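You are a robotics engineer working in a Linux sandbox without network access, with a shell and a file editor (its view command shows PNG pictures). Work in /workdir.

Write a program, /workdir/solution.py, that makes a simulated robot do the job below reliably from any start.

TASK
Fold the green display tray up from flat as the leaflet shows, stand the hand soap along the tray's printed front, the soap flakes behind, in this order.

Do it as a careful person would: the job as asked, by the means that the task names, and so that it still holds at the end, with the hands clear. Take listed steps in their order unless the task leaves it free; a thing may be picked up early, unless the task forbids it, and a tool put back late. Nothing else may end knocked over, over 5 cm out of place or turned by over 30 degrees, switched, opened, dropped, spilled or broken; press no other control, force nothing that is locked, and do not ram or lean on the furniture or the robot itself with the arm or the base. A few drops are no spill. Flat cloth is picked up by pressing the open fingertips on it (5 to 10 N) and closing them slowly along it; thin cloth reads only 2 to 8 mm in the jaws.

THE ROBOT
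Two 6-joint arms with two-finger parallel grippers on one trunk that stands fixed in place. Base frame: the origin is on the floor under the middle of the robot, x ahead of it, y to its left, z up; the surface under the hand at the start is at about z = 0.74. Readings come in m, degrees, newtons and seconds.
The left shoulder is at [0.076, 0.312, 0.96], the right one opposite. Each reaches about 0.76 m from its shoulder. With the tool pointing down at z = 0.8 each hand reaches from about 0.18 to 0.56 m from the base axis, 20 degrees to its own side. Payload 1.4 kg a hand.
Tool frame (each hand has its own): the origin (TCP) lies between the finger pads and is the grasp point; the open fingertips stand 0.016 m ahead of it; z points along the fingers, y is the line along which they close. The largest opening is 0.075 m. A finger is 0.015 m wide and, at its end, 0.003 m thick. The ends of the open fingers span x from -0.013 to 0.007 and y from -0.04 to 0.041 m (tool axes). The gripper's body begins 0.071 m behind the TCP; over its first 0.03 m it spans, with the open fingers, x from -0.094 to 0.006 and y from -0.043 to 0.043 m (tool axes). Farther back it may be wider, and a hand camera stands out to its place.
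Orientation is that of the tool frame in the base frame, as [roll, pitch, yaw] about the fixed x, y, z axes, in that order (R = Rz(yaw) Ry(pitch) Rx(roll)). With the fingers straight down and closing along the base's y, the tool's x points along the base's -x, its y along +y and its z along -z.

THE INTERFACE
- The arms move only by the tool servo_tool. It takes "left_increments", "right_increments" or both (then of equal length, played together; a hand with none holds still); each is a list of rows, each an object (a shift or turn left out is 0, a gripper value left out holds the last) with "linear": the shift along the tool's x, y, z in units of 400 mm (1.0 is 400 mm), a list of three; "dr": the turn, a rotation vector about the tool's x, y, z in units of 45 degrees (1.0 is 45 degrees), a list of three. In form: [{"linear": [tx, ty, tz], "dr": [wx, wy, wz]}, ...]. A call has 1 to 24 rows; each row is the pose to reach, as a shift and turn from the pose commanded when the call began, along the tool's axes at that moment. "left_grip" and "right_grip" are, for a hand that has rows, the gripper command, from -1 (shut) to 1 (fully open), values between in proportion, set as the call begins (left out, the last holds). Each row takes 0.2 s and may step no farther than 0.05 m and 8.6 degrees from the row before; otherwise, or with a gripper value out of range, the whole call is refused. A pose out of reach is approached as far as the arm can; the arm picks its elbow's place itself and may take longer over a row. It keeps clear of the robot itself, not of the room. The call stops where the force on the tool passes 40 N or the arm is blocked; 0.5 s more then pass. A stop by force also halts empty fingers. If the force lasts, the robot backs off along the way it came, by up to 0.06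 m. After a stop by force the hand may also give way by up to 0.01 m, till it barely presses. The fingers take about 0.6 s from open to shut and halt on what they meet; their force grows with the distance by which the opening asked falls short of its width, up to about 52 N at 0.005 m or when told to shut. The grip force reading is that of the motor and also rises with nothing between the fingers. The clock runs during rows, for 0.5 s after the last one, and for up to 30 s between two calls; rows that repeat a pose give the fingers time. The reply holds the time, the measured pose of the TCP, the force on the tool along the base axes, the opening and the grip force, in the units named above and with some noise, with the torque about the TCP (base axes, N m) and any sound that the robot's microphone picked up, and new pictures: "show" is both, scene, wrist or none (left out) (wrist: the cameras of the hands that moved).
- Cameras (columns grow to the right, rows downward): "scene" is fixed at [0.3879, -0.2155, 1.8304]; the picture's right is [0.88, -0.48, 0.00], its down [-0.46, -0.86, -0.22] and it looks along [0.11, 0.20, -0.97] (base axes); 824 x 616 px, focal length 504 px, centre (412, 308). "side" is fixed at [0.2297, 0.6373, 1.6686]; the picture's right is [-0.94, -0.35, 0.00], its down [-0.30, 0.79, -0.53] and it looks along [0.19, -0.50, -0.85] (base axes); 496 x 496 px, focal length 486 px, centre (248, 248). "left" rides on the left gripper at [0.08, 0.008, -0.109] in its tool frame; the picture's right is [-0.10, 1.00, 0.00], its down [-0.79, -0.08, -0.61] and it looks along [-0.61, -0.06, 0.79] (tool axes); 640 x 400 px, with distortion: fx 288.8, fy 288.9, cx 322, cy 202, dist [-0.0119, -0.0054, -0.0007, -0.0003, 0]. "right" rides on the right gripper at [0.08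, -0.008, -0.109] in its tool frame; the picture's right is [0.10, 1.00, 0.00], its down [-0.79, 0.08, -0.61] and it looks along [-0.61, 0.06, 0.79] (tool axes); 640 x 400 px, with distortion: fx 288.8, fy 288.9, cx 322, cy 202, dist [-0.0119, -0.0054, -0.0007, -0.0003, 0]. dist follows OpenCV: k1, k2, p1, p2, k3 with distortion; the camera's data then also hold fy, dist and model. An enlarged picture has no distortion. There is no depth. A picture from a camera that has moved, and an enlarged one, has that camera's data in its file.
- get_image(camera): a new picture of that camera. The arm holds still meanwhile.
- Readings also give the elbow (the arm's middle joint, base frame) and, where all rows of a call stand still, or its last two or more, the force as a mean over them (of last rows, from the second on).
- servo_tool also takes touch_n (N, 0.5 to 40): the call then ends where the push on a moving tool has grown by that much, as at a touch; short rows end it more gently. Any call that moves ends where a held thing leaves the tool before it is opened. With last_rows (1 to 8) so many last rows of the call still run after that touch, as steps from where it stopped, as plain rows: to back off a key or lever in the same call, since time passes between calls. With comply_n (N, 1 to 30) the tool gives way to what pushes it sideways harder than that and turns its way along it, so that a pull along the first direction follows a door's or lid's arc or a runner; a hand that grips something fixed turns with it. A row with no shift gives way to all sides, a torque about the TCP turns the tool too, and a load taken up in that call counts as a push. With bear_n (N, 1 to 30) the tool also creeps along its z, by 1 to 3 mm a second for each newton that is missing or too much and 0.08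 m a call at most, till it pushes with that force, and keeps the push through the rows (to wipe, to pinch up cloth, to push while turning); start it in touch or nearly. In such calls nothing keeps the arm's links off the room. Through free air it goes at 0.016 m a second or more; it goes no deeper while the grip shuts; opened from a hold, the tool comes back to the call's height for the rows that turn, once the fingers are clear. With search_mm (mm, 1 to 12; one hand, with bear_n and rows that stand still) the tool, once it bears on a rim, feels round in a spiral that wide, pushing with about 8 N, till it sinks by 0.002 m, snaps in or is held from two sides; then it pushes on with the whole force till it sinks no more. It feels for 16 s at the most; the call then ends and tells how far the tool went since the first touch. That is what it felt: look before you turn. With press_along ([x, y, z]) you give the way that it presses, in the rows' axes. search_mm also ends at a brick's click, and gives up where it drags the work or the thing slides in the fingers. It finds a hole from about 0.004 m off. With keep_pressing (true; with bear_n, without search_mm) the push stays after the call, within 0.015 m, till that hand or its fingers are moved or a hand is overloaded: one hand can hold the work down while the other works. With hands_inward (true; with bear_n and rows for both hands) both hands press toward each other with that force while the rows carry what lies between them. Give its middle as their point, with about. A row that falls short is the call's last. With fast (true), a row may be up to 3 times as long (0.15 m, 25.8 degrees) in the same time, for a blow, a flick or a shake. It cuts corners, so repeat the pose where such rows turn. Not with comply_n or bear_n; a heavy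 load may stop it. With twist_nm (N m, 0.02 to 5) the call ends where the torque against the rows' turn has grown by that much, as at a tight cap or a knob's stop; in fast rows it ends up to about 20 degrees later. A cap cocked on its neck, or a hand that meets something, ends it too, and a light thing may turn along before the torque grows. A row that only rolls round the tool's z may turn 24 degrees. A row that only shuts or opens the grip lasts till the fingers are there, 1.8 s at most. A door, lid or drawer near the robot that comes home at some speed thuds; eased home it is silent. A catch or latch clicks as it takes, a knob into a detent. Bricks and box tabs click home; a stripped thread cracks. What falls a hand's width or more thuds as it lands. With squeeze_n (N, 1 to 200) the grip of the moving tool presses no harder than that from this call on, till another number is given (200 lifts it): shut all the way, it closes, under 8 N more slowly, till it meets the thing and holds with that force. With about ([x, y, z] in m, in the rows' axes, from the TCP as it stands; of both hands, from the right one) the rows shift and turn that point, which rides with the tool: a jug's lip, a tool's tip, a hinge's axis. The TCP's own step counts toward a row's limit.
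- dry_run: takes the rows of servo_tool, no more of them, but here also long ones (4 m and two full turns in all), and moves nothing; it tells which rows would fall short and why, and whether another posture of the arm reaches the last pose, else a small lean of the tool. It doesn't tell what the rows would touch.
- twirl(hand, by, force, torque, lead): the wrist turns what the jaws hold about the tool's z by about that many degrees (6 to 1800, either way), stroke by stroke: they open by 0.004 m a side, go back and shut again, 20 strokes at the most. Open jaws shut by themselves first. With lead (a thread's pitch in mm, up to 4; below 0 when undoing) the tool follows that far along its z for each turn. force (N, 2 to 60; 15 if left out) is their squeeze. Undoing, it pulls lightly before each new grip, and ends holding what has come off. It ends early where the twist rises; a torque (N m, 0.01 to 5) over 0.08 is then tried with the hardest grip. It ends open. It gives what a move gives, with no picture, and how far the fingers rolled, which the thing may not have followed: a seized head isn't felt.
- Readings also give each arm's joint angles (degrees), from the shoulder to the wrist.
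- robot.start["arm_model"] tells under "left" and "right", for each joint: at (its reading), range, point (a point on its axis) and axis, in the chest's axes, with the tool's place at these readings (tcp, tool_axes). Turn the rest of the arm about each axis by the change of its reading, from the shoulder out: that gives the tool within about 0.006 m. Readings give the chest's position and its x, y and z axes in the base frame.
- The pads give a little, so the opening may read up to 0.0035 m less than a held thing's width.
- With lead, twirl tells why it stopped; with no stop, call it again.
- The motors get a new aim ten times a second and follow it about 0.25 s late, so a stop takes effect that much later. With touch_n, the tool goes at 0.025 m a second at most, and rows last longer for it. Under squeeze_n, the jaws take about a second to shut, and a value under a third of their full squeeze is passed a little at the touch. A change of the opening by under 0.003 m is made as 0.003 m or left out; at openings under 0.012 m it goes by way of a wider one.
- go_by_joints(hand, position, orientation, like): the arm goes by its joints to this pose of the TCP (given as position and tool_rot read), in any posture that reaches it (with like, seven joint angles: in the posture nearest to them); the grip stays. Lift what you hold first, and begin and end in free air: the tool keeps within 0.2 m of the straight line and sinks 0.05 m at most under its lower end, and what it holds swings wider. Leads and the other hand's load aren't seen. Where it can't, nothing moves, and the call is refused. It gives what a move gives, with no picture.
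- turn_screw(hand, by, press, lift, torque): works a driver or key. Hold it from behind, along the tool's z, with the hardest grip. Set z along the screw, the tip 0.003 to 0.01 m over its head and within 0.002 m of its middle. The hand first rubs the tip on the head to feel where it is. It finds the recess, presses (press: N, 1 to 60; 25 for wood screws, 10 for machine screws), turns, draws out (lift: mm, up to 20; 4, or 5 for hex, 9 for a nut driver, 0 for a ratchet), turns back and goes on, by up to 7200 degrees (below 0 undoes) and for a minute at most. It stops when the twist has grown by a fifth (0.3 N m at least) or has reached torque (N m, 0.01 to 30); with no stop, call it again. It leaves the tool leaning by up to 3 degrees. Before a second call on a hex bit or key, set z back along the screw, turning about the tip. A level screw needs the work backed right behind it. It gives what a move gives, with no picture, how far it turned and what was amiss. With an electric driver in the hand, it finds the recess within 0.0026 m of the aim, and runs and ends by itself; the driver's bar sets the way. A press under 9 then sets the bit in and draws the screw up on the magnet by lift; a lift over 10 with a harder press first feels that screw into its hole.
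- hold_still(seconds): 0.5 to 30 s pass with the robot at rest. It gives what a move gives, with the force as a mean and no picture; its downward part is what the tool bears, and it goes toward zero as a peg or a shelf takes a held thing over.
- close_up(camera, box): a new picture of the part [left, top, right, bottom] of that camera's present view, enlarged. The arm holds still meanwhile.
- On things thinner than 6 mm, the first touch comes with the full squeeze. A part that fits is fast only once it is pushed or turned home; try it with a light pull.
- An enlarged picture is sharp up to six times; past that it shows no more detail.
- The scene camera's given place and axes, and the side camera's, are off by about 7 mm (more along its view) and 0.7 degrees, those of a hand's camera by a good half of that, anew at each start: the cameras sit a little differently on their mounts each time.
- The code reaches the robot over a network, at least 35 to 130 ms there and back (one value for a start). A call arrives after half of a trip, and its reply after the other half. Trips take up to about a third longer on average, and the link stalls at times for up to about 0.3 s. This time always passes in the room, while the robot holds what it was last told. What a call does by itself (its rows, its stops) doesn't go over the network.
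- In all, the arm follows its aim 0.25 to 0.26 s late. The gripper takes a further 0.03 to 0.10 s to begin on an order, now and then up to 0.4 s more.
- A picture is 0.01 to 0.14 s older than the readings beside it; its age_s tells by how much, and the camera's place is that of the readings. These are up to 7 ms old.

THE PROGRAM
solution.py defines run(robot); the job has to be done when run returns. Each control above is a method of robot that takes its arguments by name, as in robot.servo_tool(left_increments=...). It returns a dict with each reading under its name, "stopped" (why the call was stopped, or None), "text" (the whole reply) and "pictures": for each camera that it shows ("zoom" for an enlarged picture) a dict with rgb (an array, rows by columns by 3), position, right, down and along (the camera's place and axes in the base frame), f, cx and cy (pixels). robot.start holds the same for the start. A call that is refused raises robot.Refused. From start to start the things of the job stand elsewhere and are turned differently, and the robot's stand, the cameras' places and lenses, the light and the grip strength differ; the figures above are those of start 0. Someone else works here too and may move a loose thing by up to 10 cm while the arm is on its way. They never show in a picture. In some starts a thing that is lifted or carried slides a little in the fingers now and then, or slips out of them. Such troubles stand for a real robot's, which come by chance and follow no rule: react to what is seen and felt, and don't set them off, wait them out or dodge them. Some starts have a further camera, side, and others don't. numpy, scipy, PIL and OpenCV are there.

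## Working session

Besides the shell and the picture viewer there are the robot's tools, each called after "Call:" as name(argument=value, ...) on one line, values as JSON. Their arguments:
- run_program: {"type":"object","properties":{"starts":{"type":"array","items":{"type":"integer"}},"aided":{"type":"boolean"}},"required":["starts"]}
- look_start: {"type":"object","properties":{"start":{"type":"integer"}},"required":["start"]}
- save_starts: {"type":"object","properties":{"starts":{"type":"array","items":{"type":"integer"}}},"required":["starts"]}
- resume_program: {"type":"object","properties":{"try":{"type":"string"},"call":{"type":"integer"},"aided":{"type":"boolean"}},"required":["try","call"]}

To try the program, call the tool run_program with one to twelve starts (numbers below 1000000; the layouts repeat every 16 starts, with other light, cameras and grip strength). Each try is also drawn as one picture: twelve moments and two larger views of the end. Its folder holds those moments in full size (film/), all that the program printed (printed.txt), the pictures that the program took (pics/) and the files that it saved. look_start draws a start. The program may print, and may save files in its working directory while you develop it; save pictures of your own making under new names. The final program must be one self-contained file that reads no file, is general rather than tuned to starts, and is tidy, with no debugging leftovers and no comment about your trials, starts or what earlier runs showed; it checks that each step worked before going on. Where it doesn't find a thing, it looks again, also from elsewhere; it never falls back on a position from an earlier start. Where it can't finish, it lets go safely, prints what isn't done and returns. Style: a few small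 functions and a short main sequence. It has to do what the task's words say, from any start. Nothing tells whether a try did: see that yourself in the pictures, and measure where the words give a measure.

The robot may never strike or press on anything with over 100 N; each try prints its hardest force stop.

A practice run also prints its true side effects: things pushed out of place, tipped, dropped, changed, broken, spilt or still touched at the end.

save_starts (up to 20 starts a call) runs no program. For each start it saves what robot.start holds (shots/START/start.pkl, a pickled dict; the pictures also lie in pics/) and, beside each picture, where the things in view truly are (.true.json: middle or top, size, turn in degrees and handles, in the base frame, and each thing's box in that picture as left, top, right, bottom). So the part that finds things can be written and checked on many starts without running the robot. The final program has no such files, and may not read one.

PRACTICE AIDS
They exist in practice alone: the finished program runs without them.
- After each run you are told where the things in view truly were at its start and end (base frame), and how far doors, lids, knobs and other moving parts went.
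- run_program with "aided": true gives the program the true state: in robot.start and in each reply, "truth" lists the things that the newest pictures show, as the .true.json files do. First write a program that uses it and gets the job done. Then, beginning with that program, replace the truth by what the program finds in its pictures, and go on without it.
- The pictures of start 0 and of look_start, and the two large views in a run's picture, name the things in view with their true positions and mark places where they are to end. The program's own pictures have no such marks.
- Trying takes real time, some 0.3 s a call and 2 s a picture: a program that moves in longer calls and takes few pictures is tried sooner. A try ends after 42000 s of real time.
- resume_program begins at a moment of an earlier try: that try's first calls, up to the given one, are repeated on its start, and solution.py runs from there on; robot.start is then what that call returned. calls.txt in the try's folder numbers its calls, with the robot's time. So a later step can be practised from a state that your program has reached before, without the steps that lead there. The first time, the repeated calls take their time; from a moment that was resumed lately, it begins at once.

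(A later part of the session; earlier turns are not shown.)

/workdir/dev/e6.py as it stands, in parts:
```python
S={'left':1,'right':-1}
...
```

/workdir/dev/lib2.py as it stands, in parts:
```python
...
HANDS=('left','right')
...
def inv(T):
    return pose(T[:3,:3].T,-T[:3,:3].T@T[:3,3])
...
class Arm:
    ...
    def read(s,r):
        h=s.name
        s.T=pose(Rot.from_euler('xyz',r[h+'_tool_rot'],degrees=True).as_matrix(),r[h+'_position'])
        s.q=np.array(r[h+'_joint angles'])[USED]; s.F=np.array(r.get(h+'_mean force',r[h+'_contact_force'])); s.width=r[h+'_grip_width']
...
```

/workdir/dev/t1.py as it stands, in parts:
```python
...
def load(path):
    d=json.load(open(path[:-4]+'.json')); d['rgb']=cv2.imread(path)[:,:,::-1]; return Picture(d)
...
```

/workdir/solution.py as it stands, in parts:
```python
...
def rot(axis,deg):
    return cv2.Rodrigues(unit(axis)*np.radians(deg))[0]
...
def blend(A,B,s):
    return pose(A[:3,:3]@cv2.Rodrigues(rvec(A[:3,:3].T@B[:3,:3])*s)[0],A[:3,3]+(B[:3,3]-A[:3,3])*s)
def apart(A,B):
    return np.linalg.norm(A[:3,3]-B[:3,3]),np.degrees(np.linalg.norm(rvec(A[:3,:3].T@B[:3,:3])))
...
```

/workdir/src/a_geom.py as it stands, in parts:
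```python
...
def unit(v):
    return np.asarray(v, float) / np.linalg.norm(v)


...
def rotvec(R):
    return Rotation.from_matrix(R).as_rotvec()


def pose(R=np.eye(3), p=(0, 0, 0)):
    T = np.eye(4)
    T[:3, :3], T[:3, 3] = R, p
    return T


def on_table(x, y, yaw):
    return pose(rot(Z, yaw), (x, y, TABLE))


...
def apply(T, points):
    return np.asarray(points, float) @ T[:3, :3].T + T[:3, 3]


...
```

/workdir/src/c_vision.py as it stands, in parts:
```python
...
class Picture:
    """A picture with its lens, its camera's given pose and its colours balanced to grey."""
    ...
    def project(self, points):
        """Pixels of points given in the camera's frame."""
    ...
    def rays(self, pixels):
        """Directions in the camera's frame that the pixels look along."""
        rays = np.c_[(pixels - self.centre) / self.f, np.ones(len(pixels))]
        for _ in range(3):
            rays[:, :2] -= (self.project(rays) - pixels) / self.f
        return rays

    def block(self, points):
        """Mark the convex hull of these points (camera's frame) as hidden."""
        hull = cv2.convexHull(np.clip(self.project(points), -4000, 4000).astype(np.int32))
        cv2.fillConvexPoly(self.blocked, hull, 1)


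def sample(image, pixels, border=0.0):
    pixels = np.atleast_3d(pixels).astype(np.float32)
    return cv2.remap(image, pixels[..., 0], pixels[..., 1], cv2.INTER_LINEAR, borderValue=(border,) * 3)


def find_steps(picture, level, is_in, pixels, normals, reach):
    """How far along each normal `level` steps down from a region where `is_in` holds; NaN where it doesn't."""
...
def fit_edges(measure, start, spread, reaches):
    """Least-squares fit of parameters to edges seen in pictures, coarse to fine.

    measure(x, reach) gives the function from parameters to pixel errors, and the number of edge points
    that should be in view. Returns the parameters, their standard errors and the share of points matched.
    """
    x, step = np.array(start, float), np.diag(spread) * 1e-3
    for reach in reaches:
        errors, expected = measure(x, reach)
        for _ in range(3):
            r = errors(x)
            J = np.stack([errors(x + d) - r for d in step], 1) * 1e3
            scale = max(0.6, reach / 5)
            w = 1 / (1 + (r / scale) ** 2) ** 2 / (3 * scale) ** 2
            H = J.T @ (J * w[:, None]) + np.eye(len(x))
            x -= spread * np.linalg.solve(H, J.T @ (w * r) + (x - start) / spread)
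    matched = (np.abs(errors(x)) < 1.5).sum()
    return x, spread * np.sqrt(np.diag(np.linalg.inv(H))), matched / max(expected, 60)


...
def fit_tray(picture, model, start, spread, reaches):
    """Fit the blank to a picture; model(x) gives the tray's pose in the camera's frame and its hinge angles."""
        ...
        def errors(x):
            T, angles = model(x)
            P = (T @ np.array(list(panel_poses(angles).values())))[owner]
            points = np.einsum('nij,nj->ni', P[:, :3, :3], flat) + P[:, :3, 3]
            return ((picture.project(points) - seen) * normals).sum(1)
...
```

View /workdir/v/a.png

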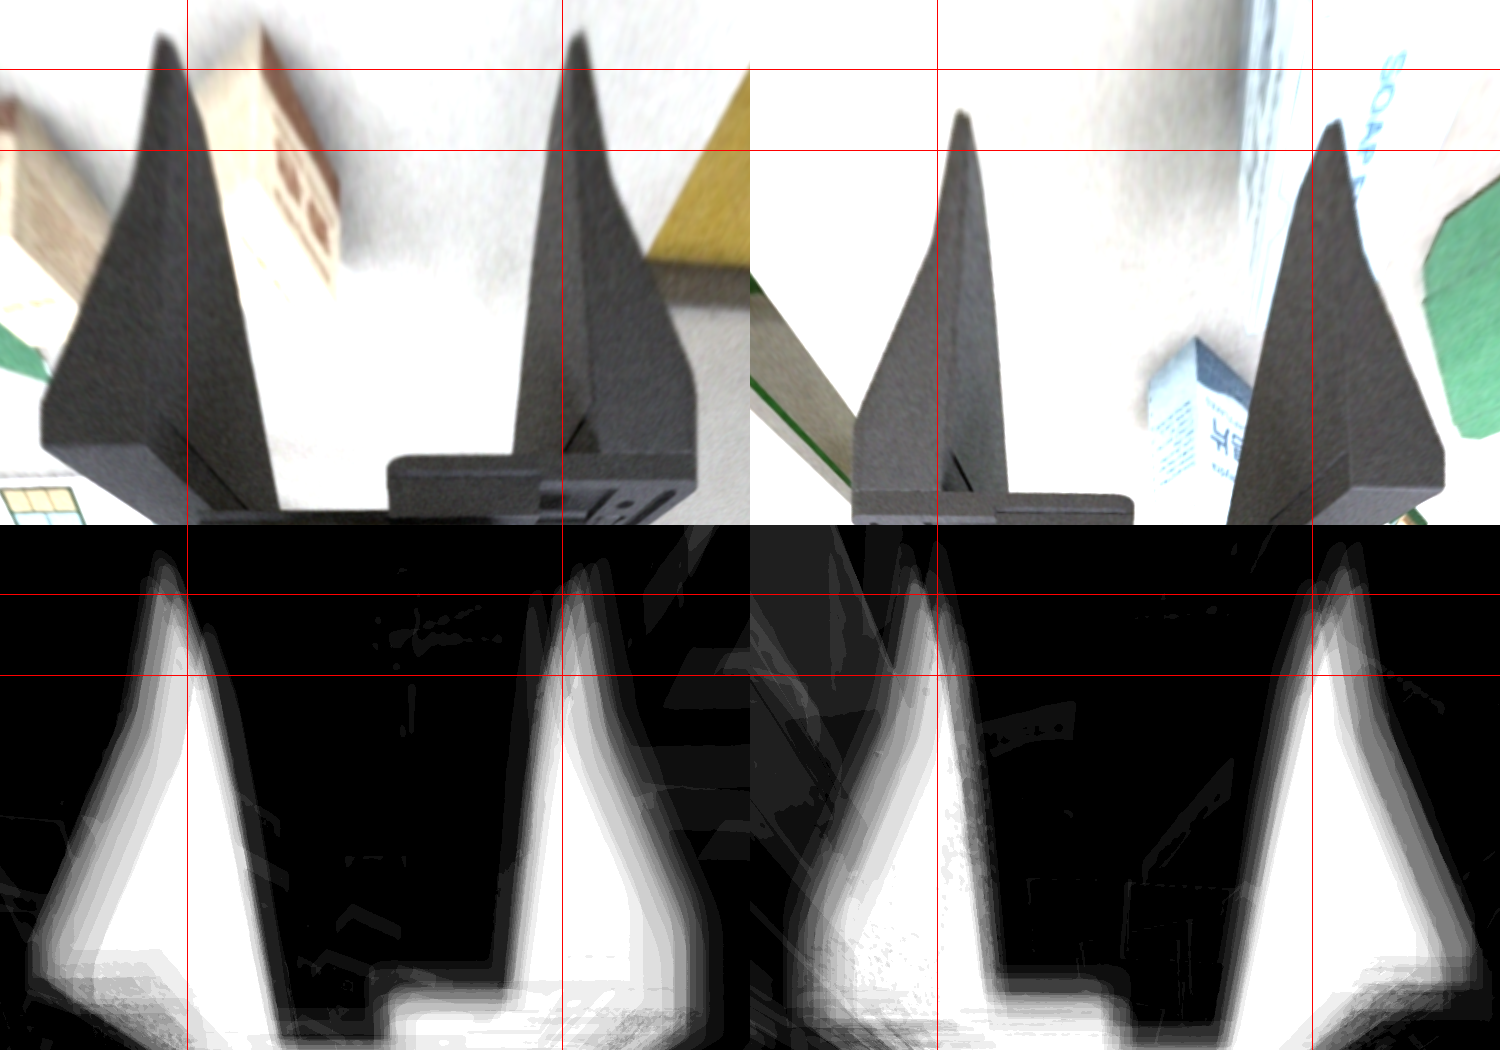

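View /workdir/v/b.png

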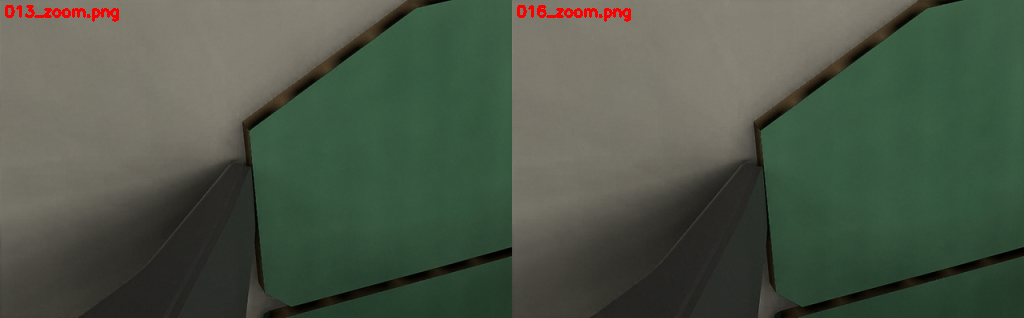

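```bash
cd /workdir; cat > dev/t3.py <<'E'
exec(open('dev/t1.py').read().split("if __name__")[0])
from scipy.optimize import least_squares
# outline corners of one finger (mm): x, y beyond its inner face, z
def outline(p):
    return np.array([(5,p[0],-46),(5,p[1],p[2]),(5,p[3],p[4]),(5,p[5],p[4]),(p[6],0,p[7]),(p[8],0,0),(p[9],0,-20)])/1000
p=np.array([24,8,-8,2.5,16,0.5,-8,12,-18,-35.])
def finger_points(p,w):
    O=outline(p); P=[];D=[]
    for s in SIGNS:
        Q=(O+(0,w/2,0))*(1,s,1)
        for a,b,n in zip(Q,Q[1:],(14,12,3,3,6,10)):
            P+=[a+(b-a)*(k+.5)/n for k in range(n)]; D+=[s*unit(b-a)]*n
    return np.array(P),np.array(D)
pics=[]
for s in range(16):
    st=pickle.load(open(f'shots/{s}/start.pkl','rb'))
    for h in HANDS:
        pic=Picture(st['pictures'][h])
        T=pose(Rotation.from_euler('xyz',st[h+'_tool_rot'],degrees=True).as_matrix(),st[h+'_position'])
        pics.append((pic,inv(T)@pic.T,st[h+'_grip_width']))
def mount(M,x): return pose(cv2.Rodrigues(np.radians(x[3:6]))[0]@M[:3,:3],M[:3,3]+x[:3])
def calib(pic,M,w,p):
    P,D=finger_points(p,w); out={}
    bright=pic.rgb.mean(2)
    lev=np.median(sample(bright,pic.project(apply(inv(M),[(0.005,s*(w/2+0.008),z) for s in SIGNS for z in (-0.03,-0.04,-0.05)]))[:,None]))
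    dark=(bright<1.5*lev+6)&(pic.green<0.11)
    def measure(x,reach):
        C=inv(mount(M,x)); px=pic.project(apply(C,P)); n=(pic.project(apply(C,P+1e-4*D))-px)[:,::-1]*(-1,1); n/=np.linalg.norm(n,axis=1,keepdims=True)
        f,_=find_steps(pic,-pic.rgb[...,1],dark,px,n,reach); ok=np.isfinite(f); seen=px+n*np.nan_to_num(f)[:,None]
        out.update(ok=ok,seen=seen,n=n)
        return (lambda x:((pic.project(apply(inv(mount(M,x)),P))-seen)*n).sum(1)[ok]),len(P)
    x,sd,q=fit_edges(measure,np.zeros(6),np.array([.004]*3+[.4]*3),(30,20,10,5,3))
    return x,sd,q,out
for it in range(4):
    res=[calib(*k,p) for k in pics]
    def F(v):
        r=[]
        for i,((pic,M,w),(x,sd,q,o)) in enumerate(zip(pics,res)):
            xi=v[10+6*i:16+6*i]*([1e-3]*3+[1]*3); P,_=finger_points(v[:10],w)
            e=((pic.project(apply(inv(mount(M,xi)),P))-o['seen'])*o['n']).sum(1)[o['ok']]
            r+=[np.sign(e)*np.sqrt(np.log1p(e*e/.5)),xi/([.004]*3+[.4]*3)*0.7]
        return np.concatenate(r+[(v[4:5]-16)*5])
    v0=np.r_[p,np.concatenate([r[0]*([1e3]*3+[1]*3) for r in res])]
    import scipy.sparse as sp
    rows=[r[3]['ok'].sum()+6 for r in res]; S=np.zeros((sum(rows)+1,len(v0))); S[:,:10]=1; o=0
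    for i,n in enumerate(rows): S[o:o+n,10+6*i:16+6*i]=1; o+=n
    v=least_squares(F,v0,jac_sparsity=S,max_nfev=25).x; p=v[:10]
    xs=v[10:].reshape(-1,6)
    print(p.round(2),np.mean([r[2] for r in res]).round(3),xs.mean(0).round(2),xs.std(0).round(2))
print(np.array([r[2] for r in res]).round(2)); print(res[0][1])
ims=[]
for i in (0,7,9,14,20,31):
    pic,M,w=pics[i]; im=cv2.resize(np.clip(pic.rgb*1.6,0,255).astype('u1')[130:290,150:490,::-1],None,fx=2,fy=2)
    for q in pic.project(apply(inv(mount(M,res[i][0])),finger_points(p,w)[0])): cv2.circle(im,tuple(((q-(150,130)+.5)*32-8).astype(int)),14,(0,0,255),-1,cv2.LINE_AA,4)
    ims.append(im)
cv2.imwrite('v/a.png',np.vstack([np.hstack(ims[i:i+2]) for i in (0,2,4)]))
E
time python3 dev/t3.py
```

```text
[ 22.21   7.16  -9.88   2.34  15.89  -0.5   -8.41  15.33 -21.65 -34.54] 0.756 [-2.53 -0.42  3.37  0.01  0.06 -0.03] [3.67 2.54 3.03 0.18 0.17 0.2 ]
[ 21.88   6.99 -10.23   2.25  15.85  -0.59  -7.9   16.68 -21.91 -34.45] 0.856 [-2.33 -0.42  2.68  0.02  0.05 -0.01] [3.19 2.59 2.97 0.16 0.18 0.17]
[ 21.83   7.   -10.38   2.28  15.87  -0.52  -7.5   17.15 -21.82 -34.28] 0.856 [-2.27 -0.44  2.55  0.02  0.04 -0.01] [3.14 2.55 3.   0.15 0.17 0.17]
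[ 21.85   7.04 -10.45   2.33  15.87  -0.45  -7.18  17.3  -21.66 -34.11] 0.857 [-2.23 -0.44  2.49  0.02  0.04 -0.01] [3.15 2.57 2.98 0.15 0.17 0.17]
[0.96 0.67 0.97 0.49 0.99 1.   0.99 0.98 0.5  1.   0.99 0.99 1.   1.   1.   0.97 0.95 0.81 0.47 0.57 1.   0.35 0.97 0.5  0.99 0.97 0.95 1.   1.   0.5  0.96 0.96]
[0.0005 0.0009 0.0007 0.2455 0.2799 0.3176]
real	0m20.591s
user	0m20.523s
sys	0m0.248s
```

View /workdir/v/a.png

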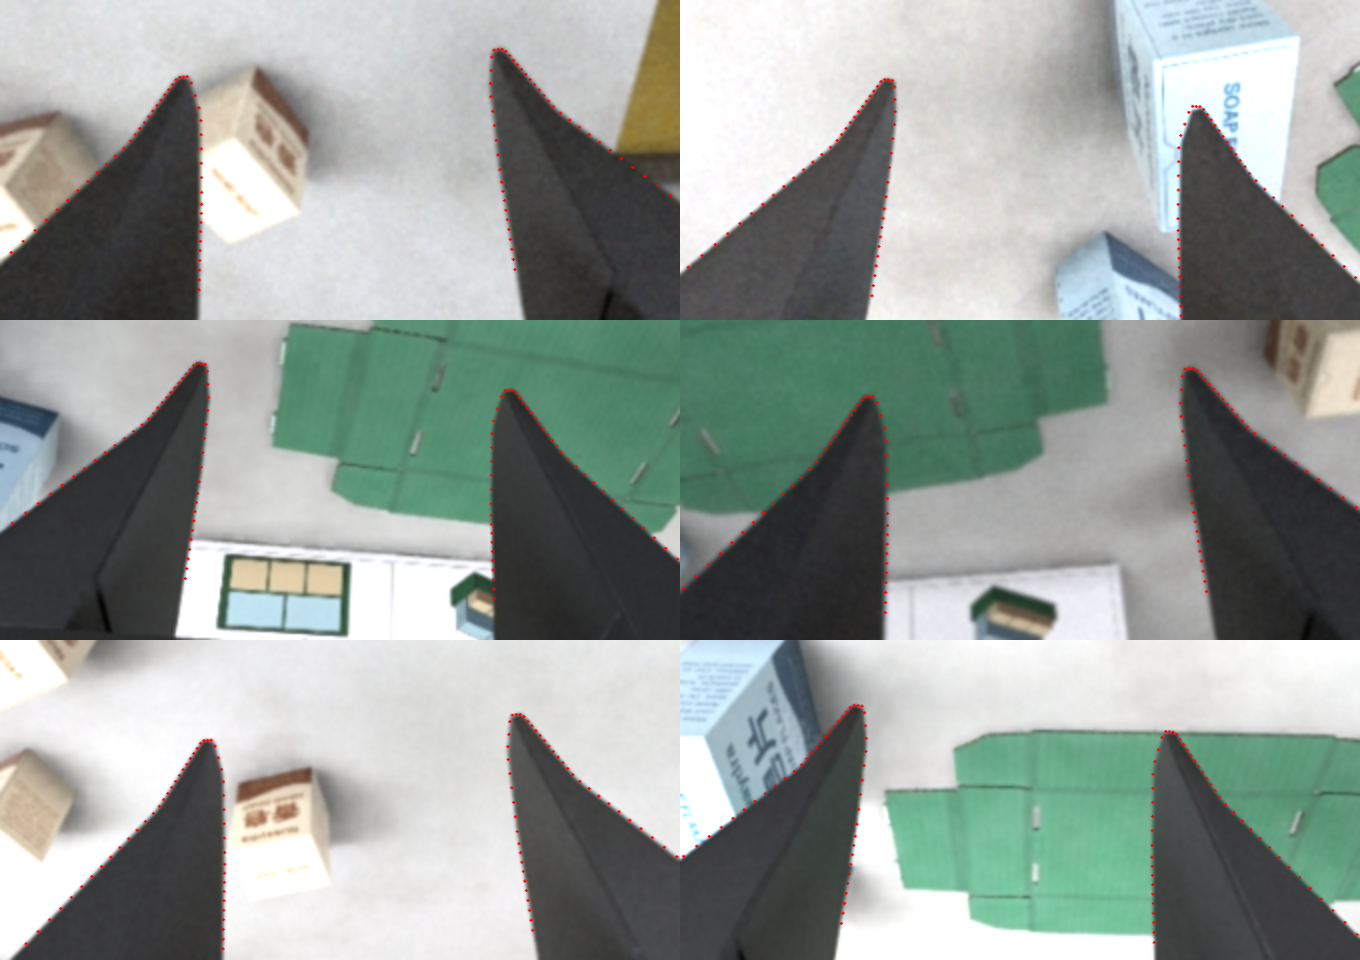

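```bash
cd /workdir; python3 - <<'E'
s=open('dev/t3.py').read()
s=s.replace("(p[6],0,p[7]),(p[8],0,0),(p[9],0,-20)])/1000","(p[6],p[7],16),(p[8],p[7],0),(p[9],p[7],-20)])/1000")
s=s.replace("p=np.array([24,8,-8,2.5,16,0.5,-8,12,-18,-35.])","p=np.array([23.5,8,-10.4,3.2,16,0.5,-8,0.8,-21,-34.])")
s=s.replace("    dark=(bright<1.5*lev+6)&(pic.green<0.11)","    dark=pic.rgb[...,1]<1.3*lev+8")
s=s.replace("r+=[np.sign(e)*np.sqrt(np.log1p(e*e/.5)),xi/([.004]*3+[.4]*3)*0.7]","r+=[np.sign(e)*np.sqrt(np.log1p(e*e/.5))*(q>0.9),xi/([.004]*3+[.4]*3)*0.7]")
s=s.replace("for i in (0,7,9,14,20,31):","for i in np.argsort([r[2] for r in res])[:6]:")
s=s.replace("    xs=v[10:].reshape(-1,6)","    xs=v[10:].reshape(-1,6)[[r[2]>0.9 for r in res]]")
open('dev/t3.py','w').write(s)
E
time python3 dev/t3.py
```

```text
[ 23.12   8.36 -11.06   3.55  15.77   0.72  -7.84   1.08 -21.21 -34.  ] 0.906 [-0.53 -0.8   0.05  0.01  0.04 -0.04] [3.3  2.69 2.3  0.19 0.18 0.14]
[ 23.11   8.55 -11.35   3.71  15.75   0.83  -7.61   1.16 -21.15 -33.85] 0.92 [-0.58 -0.82 -0.16  0.02  0.03 -0.04] [3.45 2.59 2.35 0.16 0.14 0.15]
[ 23.17   8.7  -11.5    3.82  15.76   0.92  -7.43   1.21 -21.09 -33.74] 0.904 [-0.66 -0.66 -0.23  0.03  0.03 -0.04] [3.29 2.53 2.27 0.15 0.15 0.15]
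[ 23.17   8.74 -11.58   3.84  15.76   0.93  -7.31   1.21 -21.03 -33.66] 0.903 [-0.65 -0.66 -0.24  0.03  0.03 -0.04] [3.29 2.53 2.27 0.15 0.14 0.15]
[0.97 1.   0.49 0.98 0.98 0.99 1.   1.   0.99 0.98 0.98 1.   1.   1.   0.99 0.47 0.95 0.93 0.5  0.88 1.   0.45 0.98 1.   0.99 0.5  0.95 1.   1.   0.98 0.99 0.99]
[0.0005 0.001  0.0007 0.2499 0.285  0.3158]
real	0m19.390s
user	0m19.336s
sys	0m0.240s
```

View /workdir/v/a.png

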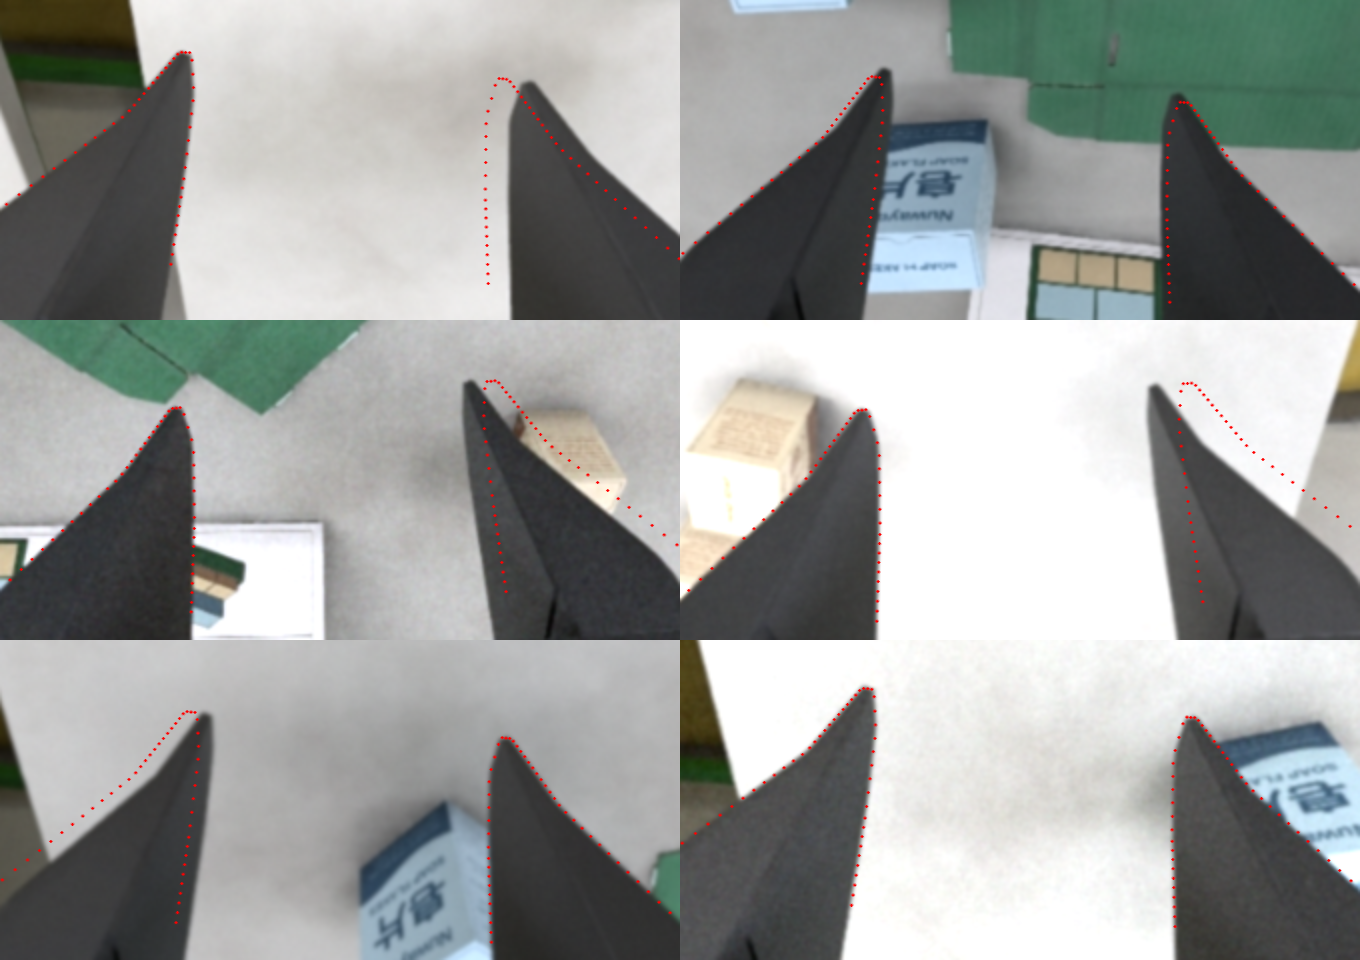

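```bash
cd /workdir; python3 - <<'E'
s=open('src/c_vision.py').read()
s=s.replace("            w = 1 / (1 + (r / scale) ** 2) ** 2 / (3 * scale) ** 2\n","            w = 1 / (1 + (r / scale) ** 2) ** 2 / (1.5 + scale / 4) ** 2\n")
s=s.replace("scale = max(0.6, reach / 5)","scale = max(0.8, reach / 3)")
s=s.replace("        for _ in range(3):\n            r = errors(x)","        for _ in range(4):\n            r = errors(x)")
open('src/c_vision.py','w').write(s)
E
time python3 dev/t3.py; python3 dev/t1.py | awk '{print $(NF-1)}' | tr '\n' ' '
```

```text
[ 22.93   8.15 -11.03   3.38  15.75   0.58  -7.85   0.93 -21.19 -34.09] 0.978 [-0.59 -0.42  0.07  0.03  0.03 -0.03] [4.24 2.9  4.29 0.19 0.18 0.16]
[ 22.83   8.23 -11.24   3.43  15.73   0.58  -7.66   0.93 -21.16 -33.97] 0.979 [-0.58 -0.41 -0.02  0.03  0.03 -0.02] [4.22 2.86 4.28 0.17 0.15 0.15]
[ 22.81   8.28 -11.34   3.46  15.72   0.57  -7.54   0.91 -21.11 -33.87] 0.978 [-0.59 -0.41 -0.03  0.03  0.03 -0.02] [4.23 2.88 4.29 0.17 0.15 0.15]
[ 22.8    8.31 -11.41   3.47  15.72   0.56  -7.47   0.9  -21.09 -33.82] 0.979 [-0.58 -0.41 -0.03  0.03  0.03 -0.02] [4.23 2.88 4.28 0.17 0.15 0.15]
[0.97 1.   0.96 0.98 0.98 1.   1.   1.   0.99 0.98 0.98 1.   0.99 1.   0.99 0.96 0.95 0.93 1.   0.86 1.   0.94 0.98 1.   0.99 1.   0.96 1.   1.   0.98 0.98 0.99]
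[0.0005 0.0009 0.0007 0.2448 0.2764 0.3106]
0.80 0.83 0.84 0.63 0.98 0.87 0.92 0.99 0.83 0.96 0.77 0.95 0.99 0.76 0.87 0.78 0.68 0.82 0.47 0.92 0.92 0.74 0.92 0.95 0.91 0.79 0.90 0.99 0.95 0.93 1.00 0.99 0.51 0.98 0.97 0.88 1.00 0.98 0.82 1.00 0.76 0.86 0.54 0.89 0.92 0.83 0.59 0.84 
real	0m18.128s
user	0m18.101s
sys	0m0.216s
```

```bash
cd /workdir; cat >> src/c_vision.py <<'E'


# One finger's outline as its camera sees it: tool x, distance beyond the pad, tool z; and points per stretch.
FINGER = np.array([(5, 22.8, -46), (5, 8.3, -11.4), (5, 3.5, 15.7), (5, 0.6, 15.7),
                   (-7.5, 0.9, 16), (-21.1, 0.9, 0), (-33.8, 0.9, -20)]) / 1000
FINGER_POINTS = (14, 12, 3, 3, 6, 10)


def nudged(T, x):
    """A pose shifted by x[:3] and turned in place by x[3:6] degrees."""
    return pose(cv2.Rodrigues(np.radians(x[3:6]))[0] @ T[:3, :3], T[:3, 3] + x[:3])


def fit_mount(picture, mount, width):
    """The camera's true place on the hand, from where the fingers show, and the share of them matched."""
    points, along = [], []
    for s in SIGNS:
        corners = (FINGER + width / 2 * Y) * (1, s, 1)
        for a, b, n in zip(corners, corners[1:], FINGER_POINTS):
            points += [a + (b - a) * (k + 0.5) / n for k in range(n)]
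            along += [s * unit(b - a)] * n
    points, along = np.array(points), np.array(along)
    bright = picture.rgb[..., 1]
    on_fingers = [(0.005, s * (width / 2 + 0.008), z) for s in SIGNS for z in (-0.03, -0.04, -0.05)]
    dark = bright < 1.3 * np.median(sample(bright, picture.project(apply(inv(mount), on_fingers))[:, None])) + 8

    def pixels_at(x, shift=0):
        return picture.project(apply(inv(nudged(mount, x)), points + shift))

    def measure(x, reach):
        pixels = pixels_at(x)
        normals = (pixels_at(x, 1e-4 * along) - pixels)[:, ::-1] * (-1, 1)
        normals /= np.linalg.norm(normals, axis=1, keepdims=True)
        found, _ = find_steps(picture, -bright, dark, pixels, normals, reach)
        seen = pixels + normals * found[:, None]
        return (lambda x: ((pixels_at(x) - seen) * normals).sum(1)[np.isfinite(found)]), len(points)

    x, _, share = fit_edges(measure, np.zeros(6), np.repeat([0.004, 0.4], 3), (30, 20, 10, 5, 3))
    return nudged(mount, x), share
E
cat > src/d_arm.py <<'E'


# ---------------------------------------------------------------- the arms

DOWN = np.diag([-1.0, 1.0, -1.0])
OPEN, TIP = 0.075, 0.016
JOINTS = [0, 1, 3, 4, 5, 6]
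STIFFNESS = np.radians([70, 70, 70, 10, 10, 10])    # N m for each degree that a joint trails its command
SLACK = np.array([0.3, 1.1, 0.65, 0.7, 0.9, 0.9])   # degrees by which friction holds a joint back


def hand_parts(width):
    """Convex parts of the hand, as points in the tool frame: the two fingers and the body."""
    finger = np.array([(6, 0, 16), (6, 4, 16), (-9, 0, 16), (-9, 4, 16), (-22, 0, 0), (-22, 7, 0), (6, 27, -52),
                       (6, 0, -72), (6, 27, -72), (-60, 0, -45), (-94, 0, -58), (-94, 24, -72)]) / 1000
    body = np.array(list(itertools.product((-94, 12), (-45, 45), (-62, -105)))) / 1000
    return [(finger + width / 2 * Y) * (1, s, 1) for s in SIGNS] + [body]


class Arm:
    """One arm. Poses are true ones: `offset` holds what the joints' readings are off by, as last seen."""

    def __init__(self, robot, name):
        self.robot, self.name, self.side = robot, name, SIDE[name]
        model = robot.start['arm_model'][name]
        chest = pose(np.array(robot.start['chest axes']).T, robot.start['chest position'])
        self.zero, self.limits = np.array(model['at'])[JOINTS], np.array(model['range'])[JOINTS]
        self.points = apply(chest, np.array(model['point'])[JOINTS])
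        self.axes = np.array([unit(a) for a in np.array(model['axis'])[JOINTS] @ chest[:3, :3].T])
        U, _, Vt = np.linalg.svd(np.array(model['tool_axes']).T)
        self.tool = chest @ pose(U @ Vt, model['tcp'])
        self.offset = np.zeros(6)
        self.read(robot.start)
        self.mount = inv(self.chain(self.reading)[0]) @ Picture(robot.start['pictures'][name]).T
        self.forget_command()

    # kinematics

    def chain(self, q):
        """The tool's pose and the joints' points and axes at these joint angles."""
        T, points, axes = np.eye(4), [], []
        for point, axis, turn in zip(self.points, self.axes, q - self.zero):
            points.append(T[:3, :3] @ point + T[:3, 3])
            axes.append(T[:3, :3] @ axis)
            R = rot(axis, turn)
            T = T @ pose(R, point - R @ point)
        return T @ self.tool, np.array(points), np.array(axes)

    def solve(self, T, q, rounds=40, margin=1.0):
        """Joint angles near q for a tool pose, and the distance by which they miss it."""
        for _ in range(rounds):
            at, points, axes = self.chain(q)
            error = np.r_[T[:3, 3] - at[:3, 3], 0.2 * cv2.Rodrigues(T[:3, :3] @ at[:3, :3].T)[0].ravel()]
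            if np.linalg.norm(error) < 5e-5:
                break
            J = np.r_[np.cross(axes, at[:3, 3] - points).T, 0.2 * axes.T]
            step = np.degrees(J.T @ np.linalg.solve(J @ J.T + 1e-4 * np.eye(6), error))
            q = np.clip(q + step * min(1, 25 / np.abs(step).max()),
                        self.limits[:, 0] + margin, self.limits[:, 1] - margin)
        return q, np.linalg.norm(error)

    @property
    def q(self):
        return self.reading + self.offset

    @property
    def T(self):
        return self.chain(self.q)[0]

    @property
    def target(self):
        return self.chain(self.aim + self.offset)[0]

    # commands

    def read(self, reply):
        turn = Rotation.from_euler('xyz', reply[self.name + '_tool_rot'], degrees=True).as_matrix()
        angles = np.array(reply[self.name + '_joint angles'])[JOINTS]
        self.reading = self.solve(pose(turn, reply[self.name + '_position']), angles, margin=-3)[0]
        self.width = reply[self.name + '_grip_width']
        self.force = np.array(reply[self.name + '_contact_force'])
        self.reply = reply

    def forget_command(self):
        self.aim, self.commanded = self.reading, self.chain(self.reading)[0]
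        self.heading, self.trim, self.push = np.zeros(6), np.zeros(6), np.zeros(3)
        self.in_step = False

    def get_in_step(self):
        """In free air, give the arm a known commanded pose, which the rows are relative to."""
        T = self.chain(self.reading)[0]
        self.read(self.robot.go_by_joints(
            hand=self.name, position=T[:3, 3].tolist(), like=np.insert(self.reading, 2, 0).tolist(),
            orientation=Rotation.from_matrix(T[:3, :3]).as_euler('xyz', degrees=True).tolist()))
        self.forget_command()
        self.commanded, self.in_step = T, True

    def command(self, q, push):
        """The pose to command so that the soft arm comes to joint angles q and pushes with this force."""
        aim = q - self.offset
        self.heading = np.clip(self.heading + (aim - self.aim) / 0.1, -1, 1)
        self.trim = self.trim * np.exp(-np.abs(aim - self.aim).max() / 30)
        self.aim, self.push = aim, push
        T, points, axes = self.chain(aim)
        torque = np.cross(axes, apply(T, TIP * Z) - points) @ push
        lead = aim + SLACK * self.heading + self.trim + torque / STIFFNESS
        return self.chain(np.clip(lead, self.limits[:, 0] + 0.3, self.limits[:, 1] - 0.3))[0]

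    def play(self, steps, hold=1, grip=None, **options):
        """Run through (joint angles, push) steps; tells whether the arm got to the end."""
        rows = [self.commanded]
        for T in [self.command(q, push) for q, push in steps]:
            n = int(np.ceil((apart(rows[-1], T) / (0.048, 8.3)).max() + 1e-9))
            rows += [blend(rows[-1], T, (k + 1) / n) for k in range(n)]
        rows = rows[1:] + rows[-1:] * hold
        if grip is not None:
            options[self.name + '_grip'] = float(np.clip(2 * grip / OPEN - 1, -1, 1))
        for k in range(0, len(rows), 24):
            shifts = [inv(self.commanded) @ T for T in rows[k:k + 24]]
            options[self.name + '_increments'] = [
                {'linear': (D[:3, 3] / 0.4).tolist(), 'dr': (np.degrees(rotvec(D[:3, :3])) / 45).tolist()}
                for D in shifts]
            self.read(self.robot.servo_tool(**options))
            if self.reply['stopped'] or 'out of reach' in self.reply['text']:
                note('stop', self.name, self.reply['stopped'], [l[60:200] for l in self.reply['text'].split('\n') if 'out of reach' in l])
                self.forget_command()
                return False
            self.commanded = rows[k:k + 24][-1]
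        return True

    def glide(self, *stops, push=None, pace=(0.02, 6), **options):
        """Move the tool in straight lines through poses, or (pose, push) pairs; with none, stay in place."""
        q, T0, push0, steps = self.aim + self.offset, self.target, self.push, []
        for stop in stops or [self.target]:
            T, push1 = stop if isinstance(stop, tuple) else (stop, push0 if push is None else push)
            push1 = np.zeros(3) + push1
            n = int(np.ceil(max((apart(T0, T) / pace).max(), np.linalg.norm(push1 - push0) / 6, 0.1) - 1e-6))
            for k in range(1, n + 1):
                q, miss = self.solve(blend(T0, T, k / n), q)
                if miss > 0.002: note('ik miss', round(miss, 3))
                steps.append((q, push0 + (push1 - push0) * k / n))
            T0, push0 = T, push1
        return self.play(steps, **options)

    def swing(self, q, **options):
        """Move by the joints."""
        start = self.aim + self.offset
        n = 1 + int(np.abs(q - start).max() / 6)
        return self.play([(start + (q - start) * k / n, np.zeros(3)) for k in range(1, n + 1)], **options)

    def settle(self, T=None, within=0.001):
        """Take out what the tool, in free air, stands off its target by."""
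        if T is not None:
            self.glide(T)
        for _ in range(3):
            if np.linalg.norm(apply(self.T, TIP * Z) - apply(self.target, TIP * Z)) < within:
                break
            lag = self.aim - self.reading
            self.heading = np.where(np.abs(lag) > 0.25, np.sign(lag), self.heading)
            self.trim = np.clip(self.trim + 0.8 * lag * (lag * self.heading > 0), -2.5, 2.5)
            self.glide(hold=0)

    # its camera

    def picture(self):
        picture = Picture(self.robot.get_image(camera=self.name)['pictures'][self.name])
        for part in hand_parts(self.width):
            picture.block(apply(inv(self.mount), part))
        return picture
E
cat > src/e_tray.py <<'E'


# ---------------------------------------------------------------- keeping track of the tray

JOINT_SPREAD = np.array([0.4, 0.5, 0.6, 1.5, 1.5, 1.5])


class Tray:
    """Where the tray is believed to stand (x, y, yaw), and its hinge angles."""

    def __init__(self, place):
        self.place = np.array(place, float)
        self.angles = dict.fromkeys(FLAPS, 0.0)

    @property
    def T(self):
        return on_table(*self.place)

    def fit(self, arm, picture, loose, moved):
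        """Fit the joints' offsets, the tray's place and the loose hinges (name: spread) to a hand's picture."""
        def model(x):
            camera = arm.chain(arm.reading + x[:6])[0] @ arm.mount
            return inv(camera) @ on_table(*x[6:9]), {**self.angles, **dict(zip(loose, x[9:]))}

        start = np.r_[arm.offset, self.place, [self.angles[name] for name in loose]]
        spread = np.r_[JOINT_SPREAD, moved, moved, 250 * moved, list(loose.values())]
        return fit_tray(picture, model, start, spread, (40, 25, 15, 8, 4, 3))

    def look(self, arm, loose={}, moved=0.005):
        x, error, share = self.fit(arm, arm.picture(), loose, moved)
        note('look', arm.name[0], 'dq', x[:6].round(1), 'tray', (x[6:8] * 1000).round(1), x[8].round(1), x[9:].round(1), error[9:].round(1), '%.2f' % share)
        if share < 0.5:
            return False
        arm.offset, self.place = x[:6], x[6:9]
        self.angles.update(zip(loose, x[9:]))
        return True
E
cat > dev/dbg.py <<'E'


np.set_printoptions(precision=4, suppress=True, linewidth=200)
def note(*a): print(*a)
def tr(r):
    t=r['truth']; return t['things'] if isinstance(t,dict) else t
def truth(robot): return tr(robot.get_image(camera='scene'))
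def true_place(t):
    x=[x for x in t if x['name']=='green display tray'][0]
    return [*x['centre'][:2],(x['yaw']+180)%180-90]
def angles(t,tag=''):
    s=[]; head=''
    for x in t:
        if 'now' in x:
            n=''.join(w[0] for w in x['name'].split()[3:]).upper()
            if abs(x['now'])>=0.5: s.append(n+'=%.0f'%x['now'])
        elif x['name']=='green display tray': head=str(x['centre'][:2])+' %s'%(x['yaw'])+(' tilt %s'%x['tilt'] if x['tilt'] else '')
    print(tag,head,' '.join(sorted(s)))
def boot(robot):
    arms={h:Arm(robot,h) for h in HANDS}
    for h,a in arms.items():
        a.get_in_step()
        a.swing(a.solve(pose(DOWN,[0.33,0.3*a.side,0.97]),a.q,100)[0])
        a.mount,sh=fit_mount(Picture(robot.get_image(camera=h)['pictures'][h]),a.mount,a.width); print('mount',a.mount[:3,3],sh)
    return arms
def go(a,T,**k):
    q,e=a.solve(T,a.q,200)
    if e>1e-3: print('IK',e)
    return a.swing(q,**k)
E
cat > dev/x1.py <<'E'
def run(robot):
    arms=boot(robot); tray=Tray(true_place(tr(robot.start)))
    for h,s in (('right',-1),('left',1)):
        a=arms[h]; c=a.side
        def at(lean,pitch,p): return tray.T@pose(rot(Y,s*lean)@rot(X,-pitch*c)@np.c_[c*Y,c*X,-Z],p)
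        go(a,at(0,0,(s*0.08,0.03*c,0.12)))
        for lean,pitch,p in [(0,0,(0.08,0.03,0.12)),(0,0,(0.08,0.03,0.08)),(0,0,(0.08,0.03,0.04)),(0,0,(0.07,0.03,0.04)),(0,0,(0.08,0.03,0.04)),(0,0,(0.08,0.04,0.04)),(0,0,(0.08,0.03,0.04)),(0,0,(0.08,0.03,0.05)),(-10,0,(0.08,0.03,0.05)),(-25,0,(0.06,0.03,0.06)),(0,0,(0.08,0.03,0.05)),(0,12,(0.08,0.03,0.05)),(0,-10,(0.08,0.03,0.05))]:
            a.glide(at(lean,pitch,np.array(p)*(s,c,1))); e0=(a.T-a.target)[:3,3]*1000
            a.settle(); print(lean,pitch,p,e0.round(1),((a.T-a.target)[:3,3]*1000).round(1),end=' ')
            tray.look(a,moved=0.0001)
        a.glide(at(0,0,(s*0.08,0.03*c,0.12))); go(a,pose(DOWN,[0.33,0.3*a.side,0.97]))
E
cat > mk.sh <<'E'
#!/bin/bash
cd /workdir; cat src/*.py dev/dbg.py "$@" > solution.py
E
chmod +x mk.sh; ./mk.sh dev/x1.py
```

```text
(no output)
```

Call:
run_program(starts=[9], aided=true)

```text
start 9: the program ran to its end; ended at 118 s after 133 calls; force stops 0; side effects: none; picture: runs/026_start9/film.png
truly, at the start (base frame, m): green display tray middle [0.363, 0.035, 0.741], turned -83.0 degrees; hand soap box middle [0.301, 0.449, 0.78], turned 45.0 degrees; hand soap box middle [0.436, 0.372, 0.78], turned 161.0 degrees; hand soap box middle [0.543, 0.295, 0.78], turned -22.0 degrees; soap flakes box middle [0.421, -0.271, 0.802], turned 110.0 degrees; soap flakes box middle [0.526, -0.168, 0.802], turned -174.0 degrees; green display tray right inner wall middle [0.386, -0.158, 0.741], turned to 0.0 degrees (shut 90.0, open 0.0); green display tray left inner wall middle [0.341, 0.227, 0.741], turned to 0.0 degrees (shut 90.0, open 0.0); green display tray right wall top middle [0.383, -0.129, 0.741], turned to 0.0 degrees (shut 90.0, open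 0.0); green display tray right front ear middle [0.293, -0.107, 0.741], turned to 0.0 degrees (shut 90.0, open 0.0); green display tray left wall top middle [0.344, 0.198, 0.741], turned to 0.0 degrees (shut 90.0, open 0.0); green display tray right outer wall middle [0.379, -0.1, 0.741], turned to 0.0 degrees (shut 90.0, open 0.0); green display tray left outer wall middle [0.348, 0.169, 0.741], turned to 0.0 degrees (shut 90.0, open 0.0)
truly, at the end (base frame, m): green display tray middle [0.363, 0.035, 0.741], turned -83.0 degrees; hand soap box middle [0.301, 0.449, 0.78], turned 45.0 degrees; hand soap box middle [0.436, 0.372, 0.78], turned 161.0 degrees; hand soap box middle [0.543, 0.295, 0.78], turned -22.0 degrees; soap flakes box middle [0.421, -0.271, 0.802], turned 110.0 degrees; soap flakes box middle [0.526, -0.168, 0.802], turned -174.0 degrees; green display tray left inner wall middle [0.341, 0.227, 0.741], turned to 0.0 degrees (shut 90.0, open 0.0); green display tray left wall top middle [0.344, 0.198, 0.741], turned to 0.0 degrees (shut 90.0, open 0.0); green display tray left outer wall middle [0.348, 0.169, 0.741], turned to 0.0 degrees (shut 90.0, open 0.0); green display tray right inner wall middle [0.386, -0.158, 0.741], turned to 0.0 degrees (shut 90.0, open 0.0); green display tray left front ear middle [0.262, 0.156, 0.741], turned to 0.0 degrees (shut 90.0, open 0.0); green display tray left back ear middle [0.434, 0.176, 0.741], turned to 0.0 degrees (shut 90.0, open 0.0); green display tray right wall top middle [0.383, -0.129, 0.741], turned to 0.0 degrees (shut 90.0, open 0.0); green display tray right front ear middle [0.293, -0.107, 0.741], turned to 0.0 degrees (shut 90.0, open 0.0); green display tray right outer wall middle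 [0.379, -0.1, 0.741], turned to 0.0 degrees (shut 90.0, open 0.0); green display tray right back ear middle [0.465, -0.087, 0.741], turned to 0.0 degrees (shut 90.0, open 0.0)
truly, parts that move: green display tray right inner wall turns from 90 (shut) to 0 (open) degrees: 0 at the start, 0 to 0 on the way, 0 at the end; green display tray left inner wall turns from 90 (shut) to 0 (open) degrees: 0 at the start, 0 to 0 on the way, 0 at the end; green display tray right wall top turns from 90 (shut) to 0 (open) degrees: 0 at the start, 0 to 0 on the way, 0 at the end; green display tray right front ear turns from 90 (shut) to 0 (open) degrees: 0 at the start, 0 to 0 on the way, 0 at the end; green display tray left wall top turns from 90 (shut) to 0 (open) degrees: 0 at the start, 0 to 0 on the way, 0 at the end; green display tray right outer wall turns from 90 (shut) to 0 (open) degrees: 0 at the start, 0 to 0 on the way, 0 at the end; green display tray left outer wall turns from 90 (shut) to 0 (open) degrees: 0 at the start, 0 to 0 on the way, 0 at the end; green display tray left front ear turns from 90 (shut) to 0 (open) degrees: 0 at the start, 0 to 0 on the way, 0 at the end
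 [] [] 1.00
0 0 (0.08, 0.03, 0.05) [-2.   0.3 -3.6] [0.6 0.3 0.4] look r dq [ 0.2  0.9 -0.1 -0.2  2.8  0.6] tray [363.  35.] 7.0 [] [] 0.84
-10 0 (0.08, 0.03, 0.05) [ 1.7 -0.1  1.3] [ 0.3 -0.8 -0.5] look r dq [ 0.3  0.7 -0.3 -0.2  2.4  0.7] tray [363.  35.] 7.0 [] [] 0.94
-25 0 (0.06, 0.03, 0.06) [ 0.8 -0.  -0.2] [ 0.8 -0.  -0.2] look r dq [ 0.3  0.6 -0.4 -0.1  2.7  0.9] tray [363.  35.] 7.0 [] [] 0.92
0 0 (0.08, 0.03, 0.05) [-1.7 -1.3 -2.8] [-0.5  1.8  3.1] look r dq [ 0.3  0.8 -0.3  0.   3.1  0.7] tray [363.  35.] 7.0 [] [] 0.91
0 12 (0.08, 0.03, 0.05) [0.3 0.6 0.2] [0.3 0.6 0.2] look r dq [ 0.4  0.9 -0.3  0.4  2.8  0.5] tray [363.  35.] 7.0 [] [] 0.98
0 -10 (0.08, 0.03, 0.05) [-0.6 -0.1  0.9] [ 0.1 -0.3 -1.7] look r dq [ 0.3  0.9 -0.3  0.1  3.3  0.6] tray [363.  35.] 7.0 [] [] 0.95
0 0 (0.08, 0.03, 0.12) [-3.4 -6.  -0.8] [ 1.3 -0.7 -0.3] look l dq [-0.7 -0.1  0.6 -0.3 -1.2  0.5] tray [363.  35.] 7.0 [] [] 0.96
0 0 (0.08, 0.03, 0.08) [ 0.5  2.7 -3.5] [-1.1  0.8 -1. ] look l dq [-1.  -0.1  1.1 -0.7 -1.9  0.2] tray [363.  35.] 7.0 [] [] 0.91
0 0 (0.08, 0.03, 0.04) [ 0.2 -0.8  2.3] [-0.7 -0.1 -2.8] look l dq [-1.  -0.2  1.1 -0.6 -1.8  0.4] tray [363.  35.] 7.0 [] [] 0.97
0 0 (0.07, 0.03, 0.04) [-1.6  1.9 -8.5] [-0.9  1.2  0.3] look l dq [-1.1 -0.2  1.3 -0.8 -1.8  0.2] tray [363.  35.] 7.0 [] [] 0.96
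0 0 (0.08, 0.03, 0.04) [ 2.4 -0.2  5.8] [-0.1  1.1 -0. ] look l dq [-0.8 -0.3  1.3 -1.  -2.   0.1] tray [363.  35.] 7.0 [] [] 0.97
0 0 (0.08, 0.04, 0.04) [-3.1  3.8 -6.2] [1.  0.4 0.5] look l dq [-0.7 -0.3  1.4 -0.9 -1.9  0.1] tray [363.  35.] 7.0 [] [] 0.96
0 0 (0.08, 0.03, 0.04) [ 0.9 -0.   7. ] [ 2.2 -1.1  0.5] look l dq [-1.  -0.4  1.4 -0.8 -1.7  0.2] tray [363.  35.] 7.0 [] [] 0.98
0 0 (0.08, 0.03, 0.05) [-2.2  2.  -6.6] [-0.1  0.6  1.2] look l dq [-1.  -0.4  1.5 -1.1 -1.8  0.3] tray [363.  35.] 7.0 [] [] 0.94
-10 0 (0.08, 0.03, 0.05) [-1.1  1.3 -0.7] [-0.4  0.2  0.6] look l dq [-1.  -0.4  1.6 -1.  -1.9  0.2] tray [363.  35.] 7.0 [] [] 0.98
-25 0 (0.06, 0.03, 0.06) [-3.  -0.2 -1.2] [-0.4 -0.6  1.5] look l dq [-0.9 -0.4  1.6 -1.3 -1.9 -0.1] tray [363.  35.] 7.0 [] [] 0.98
0 0 (0.08, 0.03, 0.05) [1.7 1.2 3. ] [ 0.7  0.3 -1.5] look l dq [-1.  -0.5  1.5 -1.  -1.9  0.4] tray [363.  35.] 7.0 [] [] 0.98
0 12 (0.08, 0.03, 0.05) [-3.5  2.  -6.6] [ 1.6 -1.3  1.8] look l dq [-0.8 -0.6  1.8 -1.1 -1.8  0.2] tray [363.  35.] 7.0 [] [] 0.96
0 -10 (0.08, 0.03, 0.05) [-0.1 -1.9  3. ] [-1.6  0.  -1.2] look l dq [-0.9 -0.6  1.8 -1.5 -1.8  0.3] tray [363.  35.] 7.0 [] [] 0.98
```

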